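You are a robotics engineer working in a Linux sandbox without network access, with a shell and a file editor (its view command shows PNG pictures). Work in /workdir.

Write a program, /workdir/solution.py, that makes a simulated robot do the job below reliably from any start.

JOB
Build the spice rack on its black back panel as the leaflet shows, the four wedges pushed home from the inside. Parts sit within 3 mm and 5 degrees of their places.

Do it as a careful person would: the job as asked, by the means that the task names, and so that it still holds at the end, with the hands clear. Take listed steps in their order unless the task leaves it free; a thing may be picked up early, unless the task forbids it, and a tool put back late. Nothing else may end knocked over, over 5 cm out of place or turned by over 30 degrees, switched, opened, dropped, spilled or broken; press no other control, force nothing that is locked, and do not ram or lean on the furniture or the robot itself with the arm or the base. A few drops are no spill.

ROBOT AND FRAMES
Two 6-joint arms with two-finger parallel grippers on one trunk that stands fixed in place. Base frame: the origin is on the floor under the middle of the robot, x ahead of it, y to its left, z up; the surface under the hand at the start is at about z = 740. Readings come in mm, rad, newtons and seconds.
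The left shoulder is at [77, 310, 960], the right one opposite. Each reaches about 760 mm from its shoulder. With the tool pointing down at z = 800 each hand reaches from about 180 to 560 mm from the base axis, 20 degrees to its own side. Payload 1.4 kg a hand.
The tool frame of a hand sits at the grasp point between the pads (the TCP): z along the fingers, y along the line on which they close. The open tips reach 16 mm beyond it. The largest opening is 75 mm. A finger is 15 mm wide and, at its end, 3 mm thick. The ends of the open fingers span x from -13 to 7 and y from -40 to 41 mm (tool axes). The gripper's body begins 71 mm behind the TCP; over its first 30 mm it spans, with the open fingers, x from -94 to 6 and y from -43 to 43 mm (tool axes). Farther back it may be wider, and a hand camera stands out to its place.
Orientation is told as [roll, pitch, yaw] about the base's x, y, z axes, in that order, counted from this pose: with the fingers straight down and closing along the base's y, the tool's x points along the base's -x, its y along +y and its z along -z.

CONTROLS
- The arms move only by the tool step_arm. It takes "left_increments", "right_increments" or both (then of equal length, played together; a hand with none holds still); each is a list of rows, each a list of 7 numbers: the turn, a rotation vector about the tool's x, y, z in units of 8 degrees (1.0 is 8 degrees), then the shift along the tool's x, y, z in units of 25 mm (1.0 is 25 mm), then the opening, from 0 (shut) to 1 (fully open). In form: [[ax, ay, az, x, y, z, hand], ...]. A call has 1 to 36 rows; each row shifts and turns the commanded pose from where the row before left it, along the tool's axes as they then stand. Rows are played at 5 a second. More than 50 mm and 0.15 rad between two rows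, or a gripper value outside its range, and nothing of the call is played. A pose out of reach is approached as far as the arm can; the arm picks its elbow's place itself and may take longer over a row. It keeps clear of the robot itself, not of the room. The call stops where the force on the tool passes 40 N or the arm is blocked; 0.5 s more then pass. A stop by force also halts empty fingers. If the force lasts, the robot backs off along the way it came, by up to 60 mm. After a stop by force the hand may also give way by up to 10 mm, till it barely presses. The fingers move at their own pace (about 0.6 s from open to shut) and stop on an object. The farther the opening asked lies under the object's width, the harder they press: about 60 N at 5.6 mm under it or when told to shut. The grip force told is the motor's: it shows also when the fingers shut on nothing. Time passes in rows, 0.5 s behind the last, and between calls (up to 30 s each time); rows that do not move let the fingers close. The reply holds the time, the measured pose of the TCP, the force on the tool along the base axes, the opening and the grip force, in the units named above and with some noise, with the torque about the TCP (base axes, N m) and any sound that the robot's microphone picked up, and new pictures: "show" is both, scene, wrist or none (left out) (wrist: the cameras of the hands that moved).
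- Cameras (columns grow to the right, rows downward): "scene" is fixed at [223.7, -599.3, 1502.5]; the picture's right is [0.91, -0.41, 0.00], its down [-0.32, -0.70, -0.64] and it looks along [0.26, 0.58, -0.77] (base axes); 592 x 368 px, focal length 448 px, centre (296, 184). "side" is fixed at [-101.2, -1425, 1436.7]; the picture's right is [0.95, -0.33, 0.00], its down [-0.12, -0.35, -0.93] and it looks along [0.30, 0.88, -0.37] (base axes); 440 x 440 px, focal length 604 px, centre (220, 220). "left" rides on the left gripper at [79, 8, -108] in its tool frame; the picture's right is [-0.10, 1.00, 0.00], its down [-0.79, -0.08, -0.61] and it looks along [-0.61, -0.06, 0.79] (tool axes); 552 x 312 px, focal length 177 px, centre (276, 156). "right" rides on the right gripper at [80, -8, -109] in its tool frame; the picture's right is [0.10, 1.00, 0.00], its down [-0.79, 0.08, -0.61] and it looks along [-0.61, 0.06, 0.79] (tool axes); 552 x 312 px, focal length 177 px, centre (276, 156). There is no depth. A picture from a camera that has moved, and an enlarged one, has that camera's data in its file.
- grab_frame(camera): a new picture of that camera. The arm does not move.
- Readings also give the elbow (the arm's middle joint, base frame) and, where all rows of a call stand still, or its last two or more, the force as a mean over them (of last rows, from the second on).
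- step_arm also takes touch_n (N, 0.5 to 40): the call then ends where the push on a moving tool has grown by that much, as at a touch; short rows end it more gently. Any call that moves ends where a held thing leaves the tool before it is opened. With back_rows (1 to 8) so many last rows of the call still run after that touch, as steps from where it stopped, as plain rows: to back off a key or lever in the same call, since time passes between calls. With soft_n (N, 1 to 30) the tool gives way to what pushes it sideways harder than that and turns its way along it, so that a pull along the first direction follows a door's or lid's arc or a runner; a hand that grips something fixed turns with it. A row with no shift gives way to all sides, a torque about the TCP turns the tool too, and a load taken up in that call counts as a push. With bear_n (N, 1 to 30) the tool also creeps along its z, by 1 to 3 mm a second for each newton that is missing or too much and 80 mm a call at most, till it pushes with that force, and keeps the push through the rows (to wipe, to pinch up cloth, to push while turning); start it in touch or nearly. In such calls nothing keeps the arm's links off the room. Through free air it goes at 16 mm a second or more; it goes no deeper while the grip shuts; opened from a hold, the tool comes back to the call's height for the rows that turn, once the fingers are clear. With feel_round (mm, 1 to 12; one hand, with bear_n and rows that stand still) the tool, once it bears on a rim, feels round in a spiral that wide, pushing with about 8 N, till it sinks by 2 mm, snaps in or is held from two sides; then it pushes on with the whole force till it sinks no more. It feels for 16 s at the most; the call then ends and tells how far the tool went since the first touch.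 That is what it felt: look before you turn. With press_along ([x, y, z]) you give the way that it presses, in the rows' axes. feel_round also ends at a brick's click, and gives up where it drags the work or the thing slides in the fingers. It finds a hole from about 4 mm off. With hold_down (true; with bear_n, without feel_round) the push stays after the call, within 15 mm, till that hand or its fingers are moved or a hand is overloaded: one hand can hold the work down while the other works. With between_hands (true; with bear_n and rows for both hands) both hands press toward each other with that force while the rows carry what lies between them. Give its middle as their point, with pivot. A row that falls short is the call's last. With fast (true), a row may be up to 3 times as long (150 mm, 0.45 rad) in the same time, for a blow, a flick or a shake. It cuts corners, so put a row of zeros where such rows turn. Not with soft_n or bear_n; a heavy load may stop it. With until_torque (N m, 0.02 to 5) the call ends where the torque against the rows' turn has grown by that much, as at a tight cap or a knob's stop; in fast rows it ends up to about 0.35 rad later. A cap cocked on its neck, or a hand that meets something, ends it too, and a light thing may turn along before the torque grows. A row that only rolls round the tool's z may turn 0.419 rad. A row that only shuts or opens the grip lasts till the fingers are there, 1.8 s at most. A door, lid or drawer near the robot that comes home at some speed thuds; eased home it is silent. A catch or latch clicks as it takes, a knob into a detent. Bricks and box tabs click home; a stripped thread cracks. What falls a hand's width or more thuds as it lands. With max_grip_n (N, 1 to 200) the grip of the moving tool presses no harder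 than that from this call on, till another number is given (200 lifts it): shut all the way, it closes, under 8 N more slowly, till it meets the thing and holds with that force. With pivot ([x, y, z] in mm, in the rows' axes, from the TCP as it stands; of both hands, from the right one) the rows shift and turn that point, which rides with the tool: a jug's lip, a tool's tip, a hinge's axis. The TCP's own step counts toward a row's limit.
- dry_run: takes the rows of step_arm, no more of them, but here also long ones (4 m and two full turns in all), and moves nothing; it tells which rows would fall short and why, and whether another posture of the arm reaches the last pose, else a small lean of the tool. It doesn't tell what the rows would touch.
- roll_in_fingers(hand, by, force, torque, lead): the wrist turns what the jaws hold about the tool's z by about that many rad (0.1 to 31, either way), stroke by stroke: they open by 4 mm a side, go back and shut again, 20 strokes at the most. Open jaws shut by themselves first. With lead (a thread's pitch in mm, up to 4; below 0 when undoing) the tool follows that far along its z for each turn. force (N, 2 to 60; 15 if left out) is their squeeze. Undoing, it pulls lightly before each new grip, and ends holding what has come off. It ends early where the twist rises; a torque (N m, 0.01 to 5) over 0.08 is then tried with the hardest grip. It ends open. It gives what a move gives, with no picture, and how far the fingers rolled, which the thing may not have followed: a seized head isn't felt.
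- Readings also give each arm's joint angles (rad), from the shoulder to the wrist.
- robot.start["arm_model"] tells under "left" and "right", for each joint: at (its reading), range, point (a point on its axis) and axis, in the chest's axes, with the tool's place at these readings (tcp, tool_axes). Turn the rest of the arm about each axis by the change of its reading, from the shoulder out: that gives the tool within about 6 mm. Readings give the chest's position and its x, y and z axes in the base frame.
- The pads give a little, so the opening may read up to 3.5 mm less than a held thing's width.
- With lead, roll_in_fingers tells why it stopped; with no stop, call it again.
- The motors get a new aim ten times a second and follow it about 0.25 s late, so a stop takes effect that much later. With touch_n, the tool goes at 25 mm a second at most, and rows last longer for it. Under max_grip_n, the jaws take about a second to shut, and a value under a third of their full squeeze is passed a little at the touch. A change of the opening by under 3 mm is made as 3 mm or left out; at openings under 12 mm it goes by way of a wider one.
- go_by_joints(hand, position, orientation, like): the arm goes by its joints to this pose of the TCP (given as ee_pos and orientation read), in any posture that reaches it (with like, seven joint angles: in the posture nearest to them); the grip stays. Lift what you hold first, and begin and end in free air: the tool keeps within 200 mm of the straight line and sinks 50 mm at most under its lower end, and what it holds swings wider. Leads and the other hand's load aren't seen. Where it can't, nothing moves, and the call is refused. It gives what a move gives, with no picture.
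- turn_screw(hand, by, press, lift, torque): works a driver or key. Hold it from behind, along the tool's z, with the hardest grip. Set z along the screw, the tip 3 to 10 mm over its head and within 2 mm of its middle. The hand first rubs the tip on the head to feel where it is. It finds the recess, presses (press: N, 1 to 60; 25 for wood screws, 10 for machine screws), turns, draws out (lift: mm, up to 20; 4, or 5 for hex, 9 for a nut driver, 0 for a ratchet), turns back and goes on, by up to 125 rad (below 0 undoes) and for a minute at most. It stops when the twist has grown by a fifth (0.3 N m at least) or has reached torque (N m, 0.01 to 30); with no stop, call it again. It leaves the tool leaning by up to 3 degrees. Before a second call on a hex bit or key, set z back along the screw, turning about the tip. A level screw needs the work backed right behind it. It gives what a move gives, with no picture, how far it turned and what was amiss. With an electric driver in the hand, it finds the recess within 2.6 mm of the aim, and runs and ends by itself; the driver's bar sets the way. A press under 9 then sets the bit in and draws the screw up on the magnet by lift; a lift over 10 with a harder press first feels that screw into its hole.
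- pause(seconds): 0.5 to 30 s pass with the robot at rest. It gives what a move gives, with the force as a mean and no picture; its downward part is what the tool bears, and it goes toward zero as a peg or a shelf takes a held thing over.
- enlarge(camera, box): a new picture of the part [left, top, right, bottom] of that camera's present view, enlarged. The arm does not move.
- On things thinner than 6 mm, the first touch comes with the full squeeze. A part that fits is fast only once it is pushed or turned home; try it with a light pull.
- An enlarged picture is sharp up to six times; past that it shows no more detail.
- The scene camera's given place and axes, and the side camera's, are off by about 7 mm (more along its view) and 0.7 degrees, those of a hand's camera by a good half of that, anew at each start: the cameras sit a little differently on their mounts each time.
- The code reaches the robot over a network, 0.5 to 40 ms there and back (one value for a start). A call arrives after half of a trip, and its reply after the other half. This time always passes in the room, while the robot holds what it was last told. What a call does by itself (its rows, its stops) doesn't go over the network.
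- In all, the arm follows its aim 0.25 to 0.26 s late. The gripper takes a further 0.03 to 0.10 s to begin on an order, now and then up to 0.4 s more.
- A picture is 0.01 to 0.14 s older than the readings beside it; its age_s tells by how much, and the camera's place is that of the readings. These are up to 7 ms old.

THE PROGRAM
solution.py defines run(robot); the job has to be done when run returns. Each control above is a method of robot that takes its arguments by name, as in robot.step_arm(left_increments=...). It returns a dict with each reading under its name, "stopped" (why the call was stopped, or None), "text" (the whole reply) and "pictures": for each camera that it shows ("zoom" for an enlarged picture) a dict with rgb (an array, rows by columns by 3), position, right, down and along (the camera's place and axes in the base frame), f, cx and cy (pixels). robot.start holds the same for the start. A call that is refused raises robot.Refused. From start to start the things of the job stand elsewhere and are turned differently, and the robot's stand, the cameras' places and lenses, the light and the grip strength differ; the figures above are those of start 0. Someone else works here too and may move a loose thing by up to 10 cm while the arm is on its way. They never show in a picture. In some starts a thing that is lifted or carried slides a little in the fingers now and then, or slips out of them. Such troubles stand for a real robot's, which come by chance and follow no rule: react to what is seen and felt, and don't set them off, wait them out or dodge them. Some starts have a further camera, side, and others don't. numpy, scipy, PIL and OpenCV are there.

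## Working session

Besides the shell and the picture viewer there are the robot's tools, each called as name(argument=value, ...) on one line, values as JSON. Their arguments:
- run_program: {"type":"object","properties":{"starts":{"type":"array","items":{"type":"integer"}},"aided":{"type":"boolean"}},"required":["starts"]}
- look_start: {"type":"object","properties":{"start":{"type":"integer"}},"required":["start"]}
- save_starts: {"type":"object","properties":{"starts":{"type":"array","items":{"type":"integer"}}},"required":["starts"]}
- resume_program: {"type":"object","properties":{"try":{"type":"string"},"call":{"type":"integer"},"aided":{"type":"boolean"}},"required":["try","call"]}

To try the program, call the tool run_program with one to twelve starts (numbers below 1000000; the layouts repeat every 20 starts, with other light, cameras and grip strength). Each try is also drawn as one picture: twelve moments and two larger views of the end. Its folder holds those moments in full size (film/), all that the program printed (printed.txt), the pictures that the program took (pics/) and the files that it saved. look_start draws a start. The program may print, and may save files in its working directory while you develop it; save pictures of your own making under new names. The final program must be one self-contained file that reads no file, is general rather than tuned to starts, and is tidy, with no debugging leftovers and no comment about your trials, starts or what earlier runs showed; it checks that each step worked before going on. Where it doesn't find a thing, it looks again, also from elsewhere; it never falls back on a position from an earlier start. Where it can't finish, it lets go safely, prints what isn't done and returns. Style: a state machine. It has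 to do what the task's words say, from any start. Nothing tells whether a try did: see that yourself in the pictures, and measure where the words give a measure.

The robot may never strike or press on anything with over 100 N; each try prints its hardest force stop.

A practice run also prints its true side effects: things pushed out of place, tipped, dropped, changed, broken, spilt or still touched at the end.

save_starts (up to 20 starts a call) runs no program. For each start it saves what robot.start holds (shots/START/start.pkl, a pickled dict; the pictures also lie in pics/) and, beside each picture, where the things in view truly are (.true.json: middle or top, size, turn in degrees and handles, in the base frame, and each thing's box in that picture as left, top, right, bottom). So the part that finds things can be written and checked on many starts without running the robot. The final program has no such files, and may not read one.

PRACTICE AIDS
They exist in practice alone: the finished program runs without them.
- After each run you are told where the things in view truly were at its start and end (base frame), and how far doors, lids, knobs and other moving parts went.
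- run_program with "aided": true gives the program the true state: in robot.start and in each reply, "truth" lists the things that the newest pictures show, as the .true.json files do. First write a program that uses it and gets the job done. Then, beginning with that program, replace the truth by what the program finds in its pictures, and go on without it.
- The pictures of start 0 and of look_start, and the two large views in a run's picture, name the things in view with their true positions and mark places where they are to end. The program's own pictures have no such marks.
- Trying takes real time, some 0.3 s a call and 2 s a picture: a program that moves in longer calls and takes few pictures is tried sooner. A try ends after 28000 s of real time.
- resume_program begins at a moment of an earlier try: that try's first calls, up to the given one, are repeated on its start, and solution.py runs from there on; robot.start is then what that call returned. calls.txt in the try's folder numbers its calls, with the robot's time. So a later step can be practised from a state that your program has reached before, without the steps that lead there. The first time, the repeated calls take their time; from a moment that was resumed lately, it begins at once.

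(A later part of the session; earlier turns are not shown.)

```bash
cd /workdir && ls && wc -l src/*.py && cat src/a_geom.py
```

```text
__pycache__
dev.py
devrun.py
fing.py
fing2.py
geo.py
kcal.pkl
kcal.py
kcal2.py
kin.py
lay.py
lib0.py
mock.py
pics
rect.py
runs
sheet.py
shots
solution.py
src
start0
t1.py
t2.py
t3.py
v
  189 src/a_geom.py
  290 src/b_fit.py
  272 src/c_arm.py
  111 src/d_plan.py
  122 src/f_work.py
  984 total
import itertools

import cv2
import numpy as np
from scipy.spatial import ConvexHull
from scipy.spatial.transform import Rotation

# ---------------------------------------------------------------- poses


def rot(axis, degrees):
    """Pose that turns about the x, y or z axis."""
    return pose(R=Rotation.from_euler(axis, degrees, degrees=True).as_matrix())


def shift(x=0.0, y=0.0, z=0.0):
    return pose([x, y, z])


def pose(p=(0.0, 0.0, 0.0), R=np.eye(3)):
    T = np.eye(4)
    T[:3, :3], T[:3, 3] = R, p
    return T


def squared(R):
    """The rotation nearest to a rounded one."""
    return Rotation.from_matrix(R).as_matrix()


def inv(T):
    return pose(-T[:3, :3].T @ T[:3, 3], T[:3, :3].T)


def apply(T, points):
    return np.asarray(points, float) @ T[:3, :3].T + T[:3, 3]


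def turn_of(R):
    return cv2.Rodrigues(np.ascontiguousarray(R[:3, :3]))[0].ravel()


def from_turn(v):
    return cv2.Rodrigues(np.asarray(v, float))[0]


def from_vector(v):
    """Pose from a shift and a rotation vector."""
    return pose(v[:3], from_turn(v[3:]))


def to_vector(T):
    return np.r_[T[:3, 3], Rotation.from_matrix(T[:3, :3]).as_rotvec()]


def yaw_of(T):
    return np.degrees(np.arctan2(T[1, 0], T[0, 0]))


def wrap(degrees):
    return (degrees + 180.0) % 360.0 - 180.0


def spread(mm, degrees):
    """Covariance of a pose from standard deviations along and about its own axes."""
    return np.diag(np.r_[np.broadcast_to(mm, 3), np.radians(np.broadcast_to(degrees, 3))] ** 2 + 1e-12)


DOWN = rot("y", 180)

# ---------------------------------------------------------------- the kit

BENCH_Z = 740.0
BENCH, PLY, NAVY, BIRCH, WHITE, OAK, WALNUT, UNKNOWN = range(8)


def box(u0, u1, v0, v1):
    return [(u0, v0), (u1, v0), (u1, v1), (u0, v1)]


def rounded(half_u, half_v, r):
    points = []
    for k, (su, sv) in enumerate([(1, 1), (-1, 1), (-1, -1), (1, -1)]):
        for a in np.radians(90 * k + np.linspace(0, 90, 4)):
            points.append((su * (half_u - r) + r * np.cos(a), sv * (half_v - r) + r * np.sin(a)))
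    return points


def notch(u, width, mouth, floor, bevel, way):
    """Outline of a slot with a bevelled mouth, for an outline that runs along u in the given way."""
    half, inward = way * width / 2, np.sign(floor - mouth) * bevel
    return [(u - half - way * bevel, mouth), (u - half, mouth + inward), (u - half, floor),
            (u + half, floor), (u + half, mouth + inward), (u + half + way * bevel, mouth)]


def tongue(u, width, root, tip, bevel, way):
    """Outline of a tab or tenon with a bevelled tip."""
    half, back = way * width / 2, np.sign(root - tip) * bevel
    return [(u - half, root), (u - half, tip + back), (u - half + way * bevel, tip),
            (u + half - way * bevel, tip), (u + half, tip + back), (u + half, root)]


class Board:
    """A flat cut-out. Its frame sits in the middle of its bounding box, x along its length;
    an upright board has its thickness along y, a lying one along z."""

    def __init__(self, outline, holes, thickness, upright, face, rim=PLY):
        loops = [np.array(outline, float)] + [np.array(h, float)[::-1] for h in holes]
        low, high = loops[0].min(0), loops[0].max(0)
        self.loops = [loop - (low + high) / 2 for loop in loops]
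        self.half = np.r_[(high - low) / 2, thickness / 2]
        self.plane = rot("x", 90) if upright else np.eye(4)
        self.size = np.abs(self.plane[:3, :3] @ self.half) * 2
        self.face, self.rim = face, rim
        self.start = np.vstack(self.loops)
        self.run = np.vstack([np.roll(loop, -1, 0) - loop for loop in self.loops])
        self.edges = self._edges()
        self.skin = self._skin(max(self.size) / 30 + 1.5)

    def _edges(self):
        """Rows of (start, end, outward direction) for every convex edge."""
        edges, w = [], self.half[2]
        for loop in self.loops:
            for before, a, b in zip(np.roll(loop, 1, 0), loop, np.roll(loop, -1, 0)):
                t0, t1 = (a - before) / np.hypot(*(a - before)), (b - a) / np.hypot(*(b - a))
                for side in (-1, 1):
                    edges.append([[*a, side * w], [*b, side * w], [t1[1], -t1[0], side]])
                if t0[0] * t1[1] - t0[1] * t1[0] > 0.3:
                    edges.append([[*a, -w], [*a, w], [t0[1] + t1[1], -t0[0] - t1[0], 0]])
        return np.array(edges) @ self.plane[:3, :3].T

    def _skin(self, pitch):
        """Points all over the surface."""
        on_rim = [a + run * s for a, run in zip(self.start, self.run)
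                  for s in np.linspace(0, 1, int(2 * np.hypot(*run) / pitch) + 1, endpoint=False)]
        grid = np.stack(np.meshgrid(*[np.arange(-h + pitch / 2, h, pitch) for h in self.half[:2]]), -1).reshape(-1, 2)
        flat = np.vstack([on_rim, grid[self.contains(grid)]])
        return apply(self.plane, np.vstack([np.c_[flat, np.full(len(flat), w)] for w in (-self.half[2], self.half[2])]))

    def corners(self):
        return np.array([[a, b, c] for a in (-1, 1) for b in (-1, 1) for c in (-1, 1)]) * self.size / 2

    def contains(self, uv):
        rise = uv[:, 1:2] - self.start[:, 1]
        along = rise / np.where(self.run[:, 1] == 0, 1e-12, self.run[:, 1])
        crossed = (along >= 0) & (along < 1) & (self.start[:, 0] + along * self.run[:, 0] > uv[:, 0:1])
        return crossed.sum(1) % 2 == 1

    def cast(self, T, origin, rays):
        """Where rays from one origin first meet the board at pose T: ray parameter and material."""
        back = inv(T @ self.plane)
        o, d = apply(back, origin), rays @ back[:3, :3].T + 1e-12
        t0, t1 = (-self.half - o) / d, (self.half - o) / d
        near = np.flatnonzero(np.maximum(np.minimum(t0, t1).max(1), 0) <= np.maximum(t0, t1).min(1))
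        hit, material = np.full(len(rays), np.inf), np.full(len(rays), self.rim)
        if len(near):
            d, cap = d[near], np.minimum(t0, t1)[near, 2]
            cap = np.where((cap > 0) & self.contains(o[:2] + cap[:, None] * d[:, :2]), cap, np.inf)
            gap = self.start - o[:2]
            det = d[:, :1] * self.run[:, 1] - d[:, 1:2] * self.run[:, 0] + 1e-12
            t = (gap[:, 0] * self.run[:, 1] - gap[:, 1] * self.run[:, 0]) / det
            s = (gap[:, 0] * d[:, 1:2] - gap[:, 1] * d[:, :1]) / det
            on_wall = (t > 0) & (s >= 0) & (s <= 1) & (np.abs(o[2] + t * d[:, 2:]) <= self.half[2])
            wall = np.where(on_wall, t, np.inf).min(1)
            hit[near] = np.minimum(cap, wall)
            material[near] = np.where(cap <= wall, self.face, self.rim)
        return hit, material


SIDE_X, SHELF_Y, RAIL_Y = 100.0, (-75.0, 15.0), (-32.0, 58.0)
TABS = ((-40.0, 40.0), (57.0, 24.0))

BACK = Board(rounded(130, 100, 8),
             [box(x - 6.3, x + 6.3, y - w / 2 - 0.3, y + w / 2 + 0.3) for x in (-SIDE_X, SIDE_X) for y, w in TABS],
             12, False, NAVY)
SIDE = Board([(-95, 11.5)] + tongue(*TABS[0], 11.5, 0, 1, 1) + tongue(*TABS[1], 11.5, 0, 1, 1)
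             + [(95, 11.5), (95, 59.5), (91.5, 68), (83, 71.5)]
             + tongue(RAIL_Y[1], 22, 71.5, 98, 3, -1) + notch(SHELF_Y[1], 9.6, 71.5, 41.3, 1.5, -1)
             + tongue(RAIL_Y[0], 22, 71.5, 98, 3, -1) + notch(SHELF_Y[0], 9.6, 71.5, 41.3, 1.5, -1) + [(-95, 71.5)],
             [box(y - 4.8, y + 4.8, 80.2, 88.8) for y in RAIL_Y], 12, True, BIRCH)
SHELF = Board([(-122, 0)] + notch(-SIDE_X, 12.6, 0, 30.2, 1.5, 1) + notch(SIDE_X, 12.6, 0, 30.2, 1.5, 1)
              + [(122, 0), (122, 56), (118, 60)] + notch(0, 9.6, 60, 29.8, 1.5, -1) + [(-118, 60), (-122, 56)],
              [], 9, True, WHITE)
DIVIDER = Board([(-61, 0)] + notch(-45, 9.6, 0, 30.2, 1.5, 1) + notch(45, 9.6, 0, 30.2, 1.5, 1)
                + [(61, 0), (61, 56), (57, 60), (-57, 60), (-61, 56)], [], 9, True, NAVY)
RAIL = Board(rounded(127, 17, 6), [box(x - 6.3, x + 6.3, -11.3, 11.3) for x in (-SIDE_X, SIDE_X)], 9, False, OAK)
WEDGE = Board([(-23, 0), (22, 0), (23, 1), (23, 5.5), (6.5, 8), (-7, 8), (-7, 19), (-10, 22), (-20, 22), (-23, 19)],
              [], 9, True, WALNUT)
CLEAT = Board(box(-36, 36, 0, 22), [], 8, True, OAK, OAK)
```

```bash
cd /workdir && cat src/b_fit.py
```

```text
# ---------------------------------------------------------------- fitting boards to pictures

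# Log brightness and log red-to-blue ratio of each material, and how much light and shade vary them.
LOOK = np.array([[4.6, -0.5], [5.0, 0.25], [3.7, -0.45], [5.0, 0.3], [5.1, 0.0], [4.5, 0.85], [3.9, 0.8], [4.5, 0.0]])
LOOK_SPREAD = np.array([[0.3, 0.12], [0.45, 0.15], [0.45, 0.2], [0.35, 0.12], [0.35, 0.1], [0.3, 0.25],
                        [0.35, 0.3], [1.0, 0.5]])


class Node:
    """A frame that hangs on another one, or on the robot's base."""

    def __init__(self, local, parent=None, board=None):
        self.local, self.parent, self.board = local, parent, board

    @property
    def world(self):
        return self.local if self.parent is None else self.parent.world @ self.local

    def chain(self):
        return [self] + ([] if self.parent is None else self.parent.chain())

    def attach(self, parent):
        self.local = self.world if parent is None else inv(parent.world) @ self.world
        self.parent = parent

    def move(self, step):
        self.local = self.local @ from_vector(step)


class Numbers:
    """Six unknown numbers that are not a pose."""

    def __init__(self, value=(0.0,) * 6):
        self.value = np.array(value, float)

    def move(self, step):
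        self.value = self.value + step


class Belief:
    """Joint covariance of everything that is uncertain. What is not listed here counts as exact."""

    def __init__(self):
        self.nodes, self.cov = [], np.zeros((0, 0))

    def _rows(self, nodes):
        return np.array([6 * self.nodes.index(n) + k for n in nodes for k in range(6)], int)

    def of(self, *nodes):
        return self.cov[np.ix_(self._rows(nodes), self._rows(nodes))]

    def forget(self, node):
        if node in self.nodes:
            rows = self._rows([node])
            self.cov = np.delete(np.delete(self.cov, rows, 0), rows, 1)
            self.nodes.remove(node)

    def put(self, node, cov, sources=()):
        """Makes the node's error a fresh noise plus the errors of the sources times their gains."""
        gain = np.zeros((6, len(self.cov)))
        for source, matrix in sources:
            gain[:, self._rows([source])] += matrix
        cross = gain @ self.cov
        self.cov = np.block([[self.cov, cross.T], [cross, cross @ gain.T + cov]])
        self.nodes.append(node)
        if self.nodes.count(node) > 1:
            self.forget(node)

    def widen(self, node, cov):
        self.put(node, cov, [(node, np.eye(6))] if node in self.nodes else [])

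    def absorb(self, fit):
        """Takes over a fit's result, and lets everything that is correlated with its nodes follow."""
        before = self.of(*fit.nodes)
        gain = np.linalg.solve(before, self.cov[self._rows(fit.nodes)]).T
        for node, step in zip(self.nodes, (gain @ fit.drift()).reshape(-1, 6)):
            if node not in fit.nodes:
                node.move(step)
        self.cov = self.cov - gain @ (before - fit.cov) @ gain.T
        self.cov = (self.cov + self.cov.T) / 2


class View:
    """A picture and the node of the camera that took it (x right, y down, z along the view)."""

    def __init__(self, picture, camera):
        self.camera = camera
        self.f, self.centre = picture["f"], np.array([picture["cx"], picture["cy"]]) - 0.5
        self.rgb = np.asarray(picture["rgb"])
        self.size = np.array(self.rgb.shape[1::-1])
        self.smooth = cv2.GaussianBlur(self.rgb.astype(np.float32), (0, 0), 0.7)
        self.hidden = np.zeros(self.rgb.shape[:2], np.uint8)

    def hide(self, solids, border):
        """Marks what lies behind convex solids, given by their corners, as not to be looked at."""
        for corners in solids:
            hull = cv2.convexHull(np.clip(self.project(corners), -20000, 20000).astype(np.int32))
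            cv2.fillConvexPoly(self.hidden, hull, 1)
            cv2.polylines(self.hidden, [hull], True, 1, int(2 * border) + 1)

    def box_round(self, points, most=4.0):
        """A box of the picture that holds the points, for enlarging by at most that factor."""
        pixels = np.clip(self.project(points), 0, self.size)
        half = np.clip(((np.ptp(pixels, axis=0) + 10) / self.size).max(), 1 / most, 1) * self.size / 2
        centre = np.clip((pixels.min(0) + pixels.max(0)) / 2, half, self.size - half)
        return np.r_[centre - half, centre + half].round().astype(int).tolist()

    def project(self, points):
        p = apply(inv(self.camera.world), points)
        return self.centre + self.f * p[..., :2] / np.maximum(p[..., 2:], 1e-3)

    def rays(self, pixels):
        flat = (pixels - self.centre) / self.f
        return np.c_[flat, np.ones(len(flat))] @ self.camera.world[:3, :3].T

    def shows(self, pixels, margin=3):
        inside = ((pixels > margin) & (pixels < self.size - 1 - margin)).all(-1)
        at = np.clip(np.rint(pixels), 0, self.size - 1).astype(int)
        return inside & (self.hidden[at[..., 1], at[..., 0]] == 0)

    def sample(self, pixels):
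        pixels = pixels.astype(np.float32)
        return cv2.remap(self.smooth, pixels[..., 0], pixels[..., 1], cv2.INTER_LINEAR,
                         borderMode=cv2.BORDER_REPLICATE)


def colour(rgb):
    """Log brightness and log red-to-blue ratio."""
    return np.stack([np.log(rgb.mean(-1) + 15), np.log((rgb[..., 0] + 15) / (rgb[..., 2] + 15))], -1)


def cast(things, origin, rays):
    """First thing or bench that each ray meets: ray parameter and material."""
    down = rays[:, 2] < -1e-6
    hit = np.where(down, (BENCH_Z - origin[2]) / np.where(down, rays[:, 2], -1), np.inf)
    material = np.where(down, BENCH, UNKNOWN)
    for thing in things:
        t, m = thing.board.cast(thing.world, origin, rays)
        material, hit = np.where(t < hit, m, material), np.minimum(t, hit)
    return hit, material


def edge_points(view, thing, things, spacing):
    """Points on the thing's visible edges: place, pixel, normal in the picture, materials at both sides, edge."""
    camera = view.camera.world
    to_camera = inv(camera) @ thing.world
    edges = thing.board.edges
    a, b = apply(to_camera, edges[:, 0]), apply(to_camera, edges[:, 1])
    index = np.flatnonzero(np.maximum(a[:, 2], b[:, 2]) > 25)
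    a, b = a[index], b[index]
    for p, q in ((a, b), (b, a)):
        cut = p[:, 2] < 20
        p[cut] += (q[cut] - p[cut]) * ((20 - p[cut, 2]) / (q[cut, 2] - p[cut, 2]))[:, None]
    run = view.f * (b[:, :2] / b[:, 2:] - a[:, :2] / a[:, 2:])
    length = np.hypot(*run.T) + 1e-9
    count = np.where(length > 3.5, np.clip(np.rint(length / spacing), 1, 400), 0).astype(int)
    which = np.repeat(np.arange(len(a)), count)
    s = ((np.arange(len(which)) - np.repeat(np.cumsum(count) - count, count) + 0.5) / count[which])[:, None]
    wa, wb = (1 - s) / a[which, 2:], s / b[which, 2:]
    points = apply(camera, (a[which] * wa + b[which] * wb) / (wa + wb))
    pixels = view.project(points)
    keep = view.shows(pixels)
    which, points, pixels = which[keep], points[keep], pixels[keep]
    sight = points + 0.05 * edges[index[which], 2] @ thing.world[:3, :3].T - camera[:3, 3]
    keep = (1 - cast(things, camera[:3, 3], sight)[0]) * np.linalg.norm(sight, axis=1) < 0.8
    which, points, pixels = which[keep], points[keep], pixels[keep]
    normals = run[which] @ np.array([[0, 1], [-1, 0]]) / length[which, None]
    beside = view.rays(np.vstack([pixels - 1.5 * normals, pixels + 1.5 * normals]))
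    materials = cast(things, camera[:3, 3], beside)[1].reshape(2, -1).T
    return points, pixels, normals, materials, index[which]


def edge_candidates(view, pixels, normals, materials, reach, most=5):
    """The best colour steps along each normal: their offsets in pixels and their weights."""
    span = int(np.ceil(reach.max())) + 4
    offsets = np.arange(-span, span + 1.0)
    line = pixels[:, None] + offsets[:, None] * normals[:, None]
    across = normals[:, None, ::-1] * [1, -1]
    rgb = sum(view.sample(line + k * across) for k in (-1.5, 0, 1.5)) / 3
    slope = np.zeros(rgb.shape[:2])
    slope[:, 1:-1] = np.linalg.norm(rgb[:, 2:] - rgb[:, :-2], axis=2)
    left, mid, right = slope[:, 2:-4], slope[:, 3:-3], slope[:, 4:-2]
    tone = colour(rgb)
    step = (tone[:, 5:-1] + tone[:, 6:] - tone[:, :-6] - tone[:, 1:-5]) / 2
    expected = LOOK[materials[:, 1]] - LOOK[materials[:, 0]]
    variance = (LOOK_SPREAD[materials] ** 2).sum(1) + (0.3 * expected) ** 2
    agreement = np.exp(-0.5 * ((step - 0.85 * expected[:, None]) ** 2 / variance[:, None]).sum(2))
    contrast = mid / (rgb[:, 3:-3].mean(2) + 40)
    weight = contrast ** 2 / (contrast ** 2 + 0.16 ** 2) * (0.03 + agreement)
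    weight *= (mid > left) & (mid >= right) & (np.abs(offsets[3:-3]) <= reach[:, None] + 1)
    weight *= view.shows(line[:, 3:-3], 2)
    place = offsets[3:-3] + 0.5 * (left - right) / np.minimum(left - 2 * mid + right, -1e-6)
    best = np.argsort(-weight, axis=1)[:, :most]
    weight = np.take_along_axis(weight, best, 1)
    return np.where(weight > 0, np.take_along_axis(place, best, 1), 0.0), weight


class Fit:
    """Moves cameras and things within their covariances until the boards' edges lie on the pictures' edges."""

    OUTLIER = 0.04
    NOISE = 0.55

    def __init__(self, belief, targets, things, views):
        self.targets, self.things = list(targets), list(dict.fromkeys(list(targets) + list(things)))
        chains = [n for end in self.targets + [v.camera for v in views] for n in end.chain()]
        self.nodes = [n for n in dict.fromkeys(chains) if n in belief.nodes]
        self.prior = [n.local.copy() for n in self.nodes]
        self.cov = belief.of(*self.nodes)
        self.information = np.linalg.inv(self.cov)
        self.found, self.count, self.score = {}, {}, 0.0

    def drift(self):
        return np.concatenate([to_vector(inv(T) @ n.local) for T, n in zip(self.prior, self.nodes)])

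    def outline(self, view, thing, spacing):
        return edge_points(view, thing, self.things, spacing)

    def _jacobian(self, view, thing, points, normals):
        camera = view.camera.world
        p = apply(inv(camera), points)
        pull = np.c_[normals, -(normals * p[:, :2]).sum(1) / p[:, 2]] * (view.f / p[:, 2:]) @ camera[:3, :3].T
        J = np.zeros((len(points), 6 * len(self.nodes)))
        for k, node in enumerate(self.nodes):
            sign = (node in thing.chain()) - (node in view.camera.chain())
            if sign:
                T = node.world
                J[:, 6 * k:6 * k + 3] = sign * pull @ T[:3, :3]
                J[:, 6 * k + 3:6 * k + 6] = sign * np.cross(points - T[:3, 3], pull) @ T[:3, :3]
        return J

    def _measure(self, views, spacing, reach):
        rows = []
        for view in views:
            for number, thing in enumerate(self.targets):
                points, pixels, normals, materials, edge = self.outline(view, thing, spacing)
                if len(points):
                    J = self._jacobian(view, thing, points, normals)
                    doubt = np.sqrt(((J @ self.cov) * J).sum(1))
                    offsets, weights = edge_candidates(view, pixels, normals, materials, np.clip(3 * doubt, 3, reach))
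                    share = 1 / np.sqrt(1 + np.bincount(edge)[edge] * spacing / 60)
                    rows.append((J, offsets, weights, share, np.full(len(J), number), materials[:, 0] != materials[:, 1]))
        return [np.concatenate(column) for column in zip(*rows)]

    def _match(self, moved, offsets, weights, blur):
        """For each hypothesis and point: the likelihood of the edge there and the offset that it suggests."""
        near = weights * np.exp(-0.5 * ((offsets - moved[..., None]) / blur) ** 2)
        total = near.sum(-1)
        return total, (near * offsets).sum(-1) / (total + 1e-12)

    def step(self, views, spacing=6.0, reach=30.0, tries=1):
        """One round of measuring and moving; several tries start from draws of the present uncertainty."""
        rows = self._measure(views, spacing, reach)
        self.found, self.count = dict.fromkeys(self.targets, 0.0), dict.fromkeys(self.targets, 0)
        if not rows:
            return self
        J, offsets, weights, share, owner, plain = rows
        drift = self.drift()
        moves = np.random.default_rng(0).standard_normal((tries, len(drift))) @ np.linalg.cholesky(self.cov).T
        moves[0] = 0
        widest = np.clip(np.median(np.sqrt(((J @ self.cov) * J).sum(1))) / (1.5 if tries > 1 else 1), 1.0, reach / 4)
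        for stage, blur in enumerate(np.r_[np.geomspace(widest, self.NOISE, 9), [self.NOISE] * 3]):
            total, aim = self._match(moves @ J.T, offsets, weights, blur)
            scores = np.log1p(total / self.OUTLIER) @ share
            scores -= 0.5 * (((moves + drift) @ self.information) * (moves + drift)).sum(1)
            kept = np.argsort(-scores)[:max(min(tries, 4), int(tries * 0.6 ** stage))]
            weight = total[kept] / (total[kept] + self.OUTLIER * 3) * share / blur ** 2
            hessian = (J.T * weight[:, None]) @ J + self.information
            gradient = (weight * aim[kept]) @ J - self.information @ drift
            moves = np.linalg.solve(hessian, gradient[..., None])[..., 0]
        for node, step in zip(self.nodes, moves[0].reshape(-1, 6)):
            node.move(step)
        self.cov, self.score = np.linalg.inv(hessian[0]), scores.max()
        on_edge = self._match(J @ moves[0], offsets, weights, 0.9)[0] > 0.12
        for number, thing in enumerate(self.targets):
            mine = (owner == number) & plain
            self.count[thing] = int(mine.sum())
            self.found[thing] = float(on_edge[mine].mean()) if mine.any() else 0.0
        return self

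    def loosen(self, factor):
        """Widens the uncertainty again, but not beyond what it was before the fit."""
        self.cov = np.linalg.inv(self.information + (np.linalg.inv(self.cov) - self.information) / factor ** 2)
        return self

    def undo(self):
        for node, T in zip(self.nodes, self.prior):
            node.local = T.copy()
```

```bash
cd /workdir && cat src/c_arm.py
```

```text
# ---------------------------------------------------------------- arms and hands

class Linkage:
    """Kinematics of one arm, for single postures and for stacks of them."""

    STRAIGHT_ELBOW = 0.24
    MASSES = (1.4, 1.0, 0.45, 0.4, 0.9)

    def __init__(self, model, chest):
        self.used = [k for k, (low, high) in enumerate(model["range"]) if high > low]
        self.at, self.range = np.array(model["at"])[self.used], np.array(model["range"])[self.used]
        self.range[2, 0] = self.STRAIGHT_ELBOW + 0.15
        self.points = apply(chest, np.array(model["point"])[self.used])
        self.axes = np.array(model["axis"])[self.used] @ chest[:3, :3].T
        self.axes /= np.linalg.norm(self.axes, axis=1)[:, None]
        self.tool = chest @ pose(model["tcp"], squared(np.array(model["tool_axes"]).T))
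        self.twists = np.zeros((6, 4, 4))
        self.twists[:, :3, :3] = np.cross(np.eye(3), self.axes[:, None])
        self.twists[:, :3, 3] = np.cross(self.points, self.axes)

    def _walk(self, q):
        T, points, axes = np.broadcast_to(np.eye(4), q.shape[:-1] + (4, 4)), [], []
        for k, S in enumerate(self.twists):
            points.append(T[..., :3, :3] @ self.points[k] + T[..., :3, 3])
            axes.append(T[..., :3, :3] @ self.axes[k])
            angle = (q[..., k] - self.at[k])[..., None, None]
            T = T @ (np.eye(4) + np.sin(angle) * S + (1 - np.cos(angle)) * (S @ S))
        return T @ self.tool, np.stack(points, -2), np.stack(axes, -2)

    def forward(self, q):
        return self._walk(q)[0]

    def jacobian(self, q):
        """The tool's pose, and how it shifts and turns in its own axes with each joint."""
        T, points, axes = self._walk(q)
        R = T[..., :3, :3]
        return T, np.concatenate([np.cross(axes, T[..., None, :3, 3] - points) @ R, axes @ R], -1).swapaxes(-1, -2)

    def load(self, q):
        """Torque of the arm's own weight on each joint, in N m."""
        T, p, axes = self._walk(q)
        centres = [(p[..., 1, :] + p[..., 2, :]) / 2, (p[..., 2, :] + p[..., 3, :]) / 2, p[..., 3, :], p[..., 4, :],
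                   (p[..., 5, :] + T[..., :3, :] @ [-40, 0, -40, 1]) / 2]
        return sum((np.cross(centre[..., None, :] - p, [0, 0, -9.81e-3 * mass]) * axes).sum(-1) * (np.arange(6) <= k + 1)
                   for k, (centre, mass) in enumerate(zip(centres, self.MASSES)))

    def solve(self, targets):
        """Elbow-up joint angles for a stack of tool poses, and which of the poses they reach."""
        away = targets[:, :2, :] @ [-40, 0, -150, 1] - self.points[0, :2]
        heading = np.arctan2(away[:, 1], away[:, 0])
        yaw = np.arctan2(-targets[:, 0, 1], targets[:, 1, 1])
        q = np.c_[heading, np.tile([0.6, 1.4, 0.9, np.pi / 2], (len(targets), 1)), heading - yaw]
        scale = np.array([1, 1, 1, 200, 200, 200])
        for _ in range(18):
            T, J = self.jacobian(q)
            back = T[:, :3, :3].swapaxes(1, 2)
            miss = np.c_[(back @ (targets - T)[:, :3, 3:])[..., 0],
                         Rotation.from_matrix(back @ targets[:, :3, :3]).as_rotvec()] * scale
            if np.abs(miss).max() < 0.01:
                break
            J = J * scale[:, None]
            step = np.linalg.solve(J.swapaxes(1, 2) @ J + 30 * np.eye(6), J.swapaxes(1, 2) @ miss[..., None])[..., 0]
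            q = q + step / np.maximum(1, np.abs(step).max(1, keepdims=True) / 0.5)
            q[:, 2] = np.maximum(q[:, 2], self.STRAIGHT_ELBOW + 0.05)
        q[:, 5] = np.radians(wrap(np.degrees(q[:, 5])))
        return q, np.abs(miss).max(1) < 0.5

    def margin(self, q):
        return np.minimum(q - self.range[:, 0], self.range[:, 1] - q).min(-1)


class Solid:
    """A convex piece of the gripper, and the distance that it should keep from things."""

    def __init__(self, corners, margin):
        self.corners, self.margin = np.array(corners, float), margin
        self.planes = np.unique(ConvexHull(self.corners).equations.round(4), axis=0)

    def distance(self, points):
        return (points @ self.planes[:, :3].T + self.planes[:, 3]).max(1)


def block(xs, ys, zs):
    return [(x, y, z) for x in xs for y in ys for z in zs]


TIP = 16.0
FINGER = [Solid(block((6.5, -5), (0, 2.5), [TIP]) + block((6.5, -30), (0, 6.5), [-11]), 1.5),
          Solid(block((6.5, -30), (0, 6.5), [-11]) + block((6.5, -66), (0, 20), [-45]), 2.5),
          Solid(block((6.5, -66), (0, 20), [-45]) + block((6.5, -94), (0, 24), (-55, -71)), 5)]
PALM = Solid(block((6.5, -94), (-43, 43), (-68, -130)), 6)
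CAMERA = Solid(block((74, 101), (-22, 22), (-107, -135)) + block([6.5], (-22, 22), (-100, -130)), 10)
WRIST = Solid(block((20, -104), (-62, 62), (-130, -230)), 6)


class FingerFit(Fit):
    """Finds how a hand's camera sits on its mount from the outline of the hand's own fingers."""

    # Start and end of each edge of one finger, and the way from it to the background.
    EDGES = [((5.4, 3.2, 13.6), (8.6, 6.2, -16.4), (0, 1, 0)), ((8.6, 6.2, -16.4), (9.0, 18.3, -46.4), (0, 1, 0)),
             ((-6.9, -0.45, 12.6), (-42.3, 1.6, -26.4), (0, -1, 0)), ((5.4, 0.5, 14.6), (5.4, 1.3, 14.6), (1, 0, 1))]

    def __init__(self, hand, view):
        self.fingers = Node(np.eye(4), hand.frame)
        hand.belief.put(self.fingers, spread(0.4, 0.25))
        super().__init__(hand.belief, [self.fingers], [], [view])
        edges = np.array(self.EDGES) + np.array([[0, hand.width / 2, 0], [0, hand.width / 2, 0], [0, 0, 0]])
        self.lines = np.vstack([edges, edges * [1, -1, 1]])

    def outline(self, view, thing, spacing):
        counts = [16, 16, 16, 3] * 2
        edge = np.repeat(np.arange(8), counts)
        s = np.concatenate([np.linspace(0.1, 0.9, n) for n in counts])[:, None]
        a, b, out = self.lines[edge].swapaxes(0, 1)
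        points = apply(thing.world, a + s * (b - a))
        pixels = view.project(points)
        run = view.project(apply(thing.world, b)) - view.project(apply(thing.world, a))
        normals = run[:, ::-1] * [1, -1] / np.hypot(*run.T)[:, None]
        outside = view.project(points + out @ thing.world[:3, :3].T) - pixels
        normals *= np.sign((normals * outside).sum(1))[:, None]
        keep = view.shows(pixels)
        return points[keep], pixels[keep], normals[keep], np.tile([NAVY, UNKNOWN], (keep.sum(), 1)), edge[keep]


def camera_pose(picture):
    return pose(picture["position"], squared(np.c_[picture["right"], picture["down"], picture["along"]]))


def between(start, end, fractions):
    """Poses on the straight way from one pose to another."""
    step = to_vector(inv(start) @ end)
    return [start @ from_vector(step * f) for f in fractions]


def gap(a, b):
    """Distance in millimetres and angle in degrees between two poses."""
    step = to_vector(inv(a) @ b)
    return np.linalg.norm(step[:3]), np.degrees(np.linalg.norm(step[3:]))


class Hand:
    """One arm with its gripper and camera. Poses given to it are true poses: it allows for the difference
    between the motors' readings and the real tool, which it learns from every picture."""

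    FULL_OPENING = 75.0
    JITTER = spread(0.9, 0.2)
    STIFFNESS = np.array([300.0, 300.0, 300.0, 12.0, 12.0, 10.0])

    def __init__(self, robot, name, belief):
        start = robot.start
        self.robot, self.name, self.belief = robot, name, belief
        self.side = 1 if name == "left" else -1
        chest = pose(start["chest position"], squared(np.array(start["chest axes"]).T))
        self.linkage = Linkage(start["arm_model"][name], chest)
        self.offsets, self.sag = Numbers(), Numbers(np.radians([0, 0.04, 0.2, 0.2, 0.7, 0]))
        self.frame, self.residual = Node(np.eye(4)), np.eye(4)
        self.held = None
        self._read(start)
        self.aim, self.opening = self.read, min(self.width, self.FULL_OPENING)
        self.told_mount = inv(self.read) @ camera_pose(start["pictures"][name])
        self.camera = Node(self.told_mount, self.frame)
        belief.put(self.offsets, np.diag(np.radians([1.2, 1.4, 1.4, 1.4, 1.4, 1.4]) ** 2))
        belief.put(self.sag, np.diag(np.radians([0.001, 0.04, 0.08, 0.2, 0.4, 0.3]) ** 2))
        belief.put(self.camera, spread([3, 3, 5], 0.25))

    def _read(self, reply):
        turn = Rotation.from_euler("xyz", reply[self.name + "_orientation"]).as_matrix()
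        self.read = pose(reply[self.name + "_ee_pos"], turn) @ DOWN
        self.q = np.array(reply[self.name + "_joint angles"])[self.linkage.used]
        self.width, self.force = reply[self.name + "_width"], np.array(reply[self.name + "_ft_force"])
        self.frame.local = self.read @ self._error(self.q) @ self.residual

    def _bend(self, q):
        return self.offsets.value + self.sag.value * self.linkage.load(q)

    def _error(self, q):
        return inv(self.linkage.forward(q)) @ self.pose_at(q)

    @property
    def pose(self):
        return self.frame.local

    def pose_at(self, q):
        return self.linkage.forward(q + self._bend(q))

    def postures(self, targets):
        """Joint readings for a stack of tool poses, and their distance from the limits (below 0: out of reach)."""
        q, reached = self.linkage.solve(np.asarray(targets))
        q = q - self._bend(q)
        return q, np.where(reached, self.linkage.margin(q), -1.0)

    def _reading_for(self, target, push=None):
        """What to ask of the motors so that the tool is at the target while it pushes with (force, point)."""
        q = self.postures([target])[0][0]
        reading = target @ inv(self._error(q) @ self.residual)
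        if push is None:
            return reading
        force, point = push[0] @ target[:3, :3], apply(inv(target), push[1])
        torques = np.r_[force, np.cross(point, force)] @ self.linkage.jacobian(q)[1] / 1000
        give = torques * (1 / self.STIFFNESS + self.sag.value.clip(0))
        return reading @ inv(self.linkage.forward(q)) @ self.linkage.forward(q + give)

    def _play(self, readings):
        """Sends the tool through poses as the motors read them. Tells whether it got through."""
        for first in range(0, len(readings), 36):
            rows = []
            for reading in readings[first:first + 36]:
                step = to_vector(inv(self.aim) @ reading)
                rows.append([*np.degrees(step[3:]) / 8, *step[:3] / 25, self.opening / self.FULL_OPENING])
                self.aim = reading
            reply = self.robot.step_arm(**{self.name + "_increments": np.round(rows, 5).tolist()}, show="none")
            self._read(reply)
            if reply["stopped"] or "out of reach" in reply["text"]:
                self.aim = self.read
                return False
        return True

    def glide(self, *targets, speed=60.0, pushes=None):
        """Moves along straight lines through the targets, at about this many millimetres a second."""
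        readings = [self.aim]
        for target, push in zip(targets, pushes or itertools.repeat(None)):
            end = self._reading_for(target, push)
            distance, angle = gap(readings[-1], end)
            count = int(np.ceil(max(distance, 4 * angle, 0.1) / (speed / 5)))
            readings += between(readings[-1], end, np.arange(1, count + 1) / count)
        return self._play(readings[1:])

    def follow(self, route):
        """Moves through a dense route of postures."""
        self.aim = self.read
        return self._play(list(self.linkage.forward(route)))

    def settle(self, target, mm=1.0, degrees=0.5, tries=3):
        """Corrects the tool's place until it rests at the target."""
        for _ in range(tries):
            distance, angle = gap(self.pose, target)
            if distance < mm and angle < degrees:
                break
            self.aim = between(self.aim, self.read, [0.8])[0]
            self.glide(target, speed=100)

    def grip(self, opening):
        self.opening = opening
        self._play([self.aim] * 2)

    def keep_correction(self):
        self.residual = inv(self.read @ self._error(self.q)) @ self.pose

    def outlines(self):
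        """The corners of the gripper's pieces, in the tool's frame."""
        fingers = [(s.corners + [0, self.width / 2, 0]) * [1, way, 1] for s in FINGER for way in (-1, 1)]
        return fingers + [PALM.corners]

    def _view(self, picture, masked):
        view = View(picture, self.camera)
        if masked:
            view.hide([apply(self.pose, corners) for corners in self.outlines()], view.f / 110)
        return view

    def picture(self):
        """A new view from the hand's camera. The passing correction of the last one is dropped for it."""
        picture = self.robot.grab_frame(camera=self.name)["pictures"][self.name]
        self.read, self.residual = camera_pose(picture) @ inv(self.told_mount), np.eye(4)
        self.frame.local = self.read @ self._error(self.q)
        gain = self.linkage.jacobian(self.q)[1]
        self.belief.put(self.frame, self.JITTER, [(self.offsets, gain), (self.sag, gain * self.linkage.load(self.q))])
        return self._view(picture, True)

    def close_up(self, box, masked=True):
        return self._view(self.robot.enlarge(camera=self.name, box=box)["pictures"]["zoom"], masked)
```

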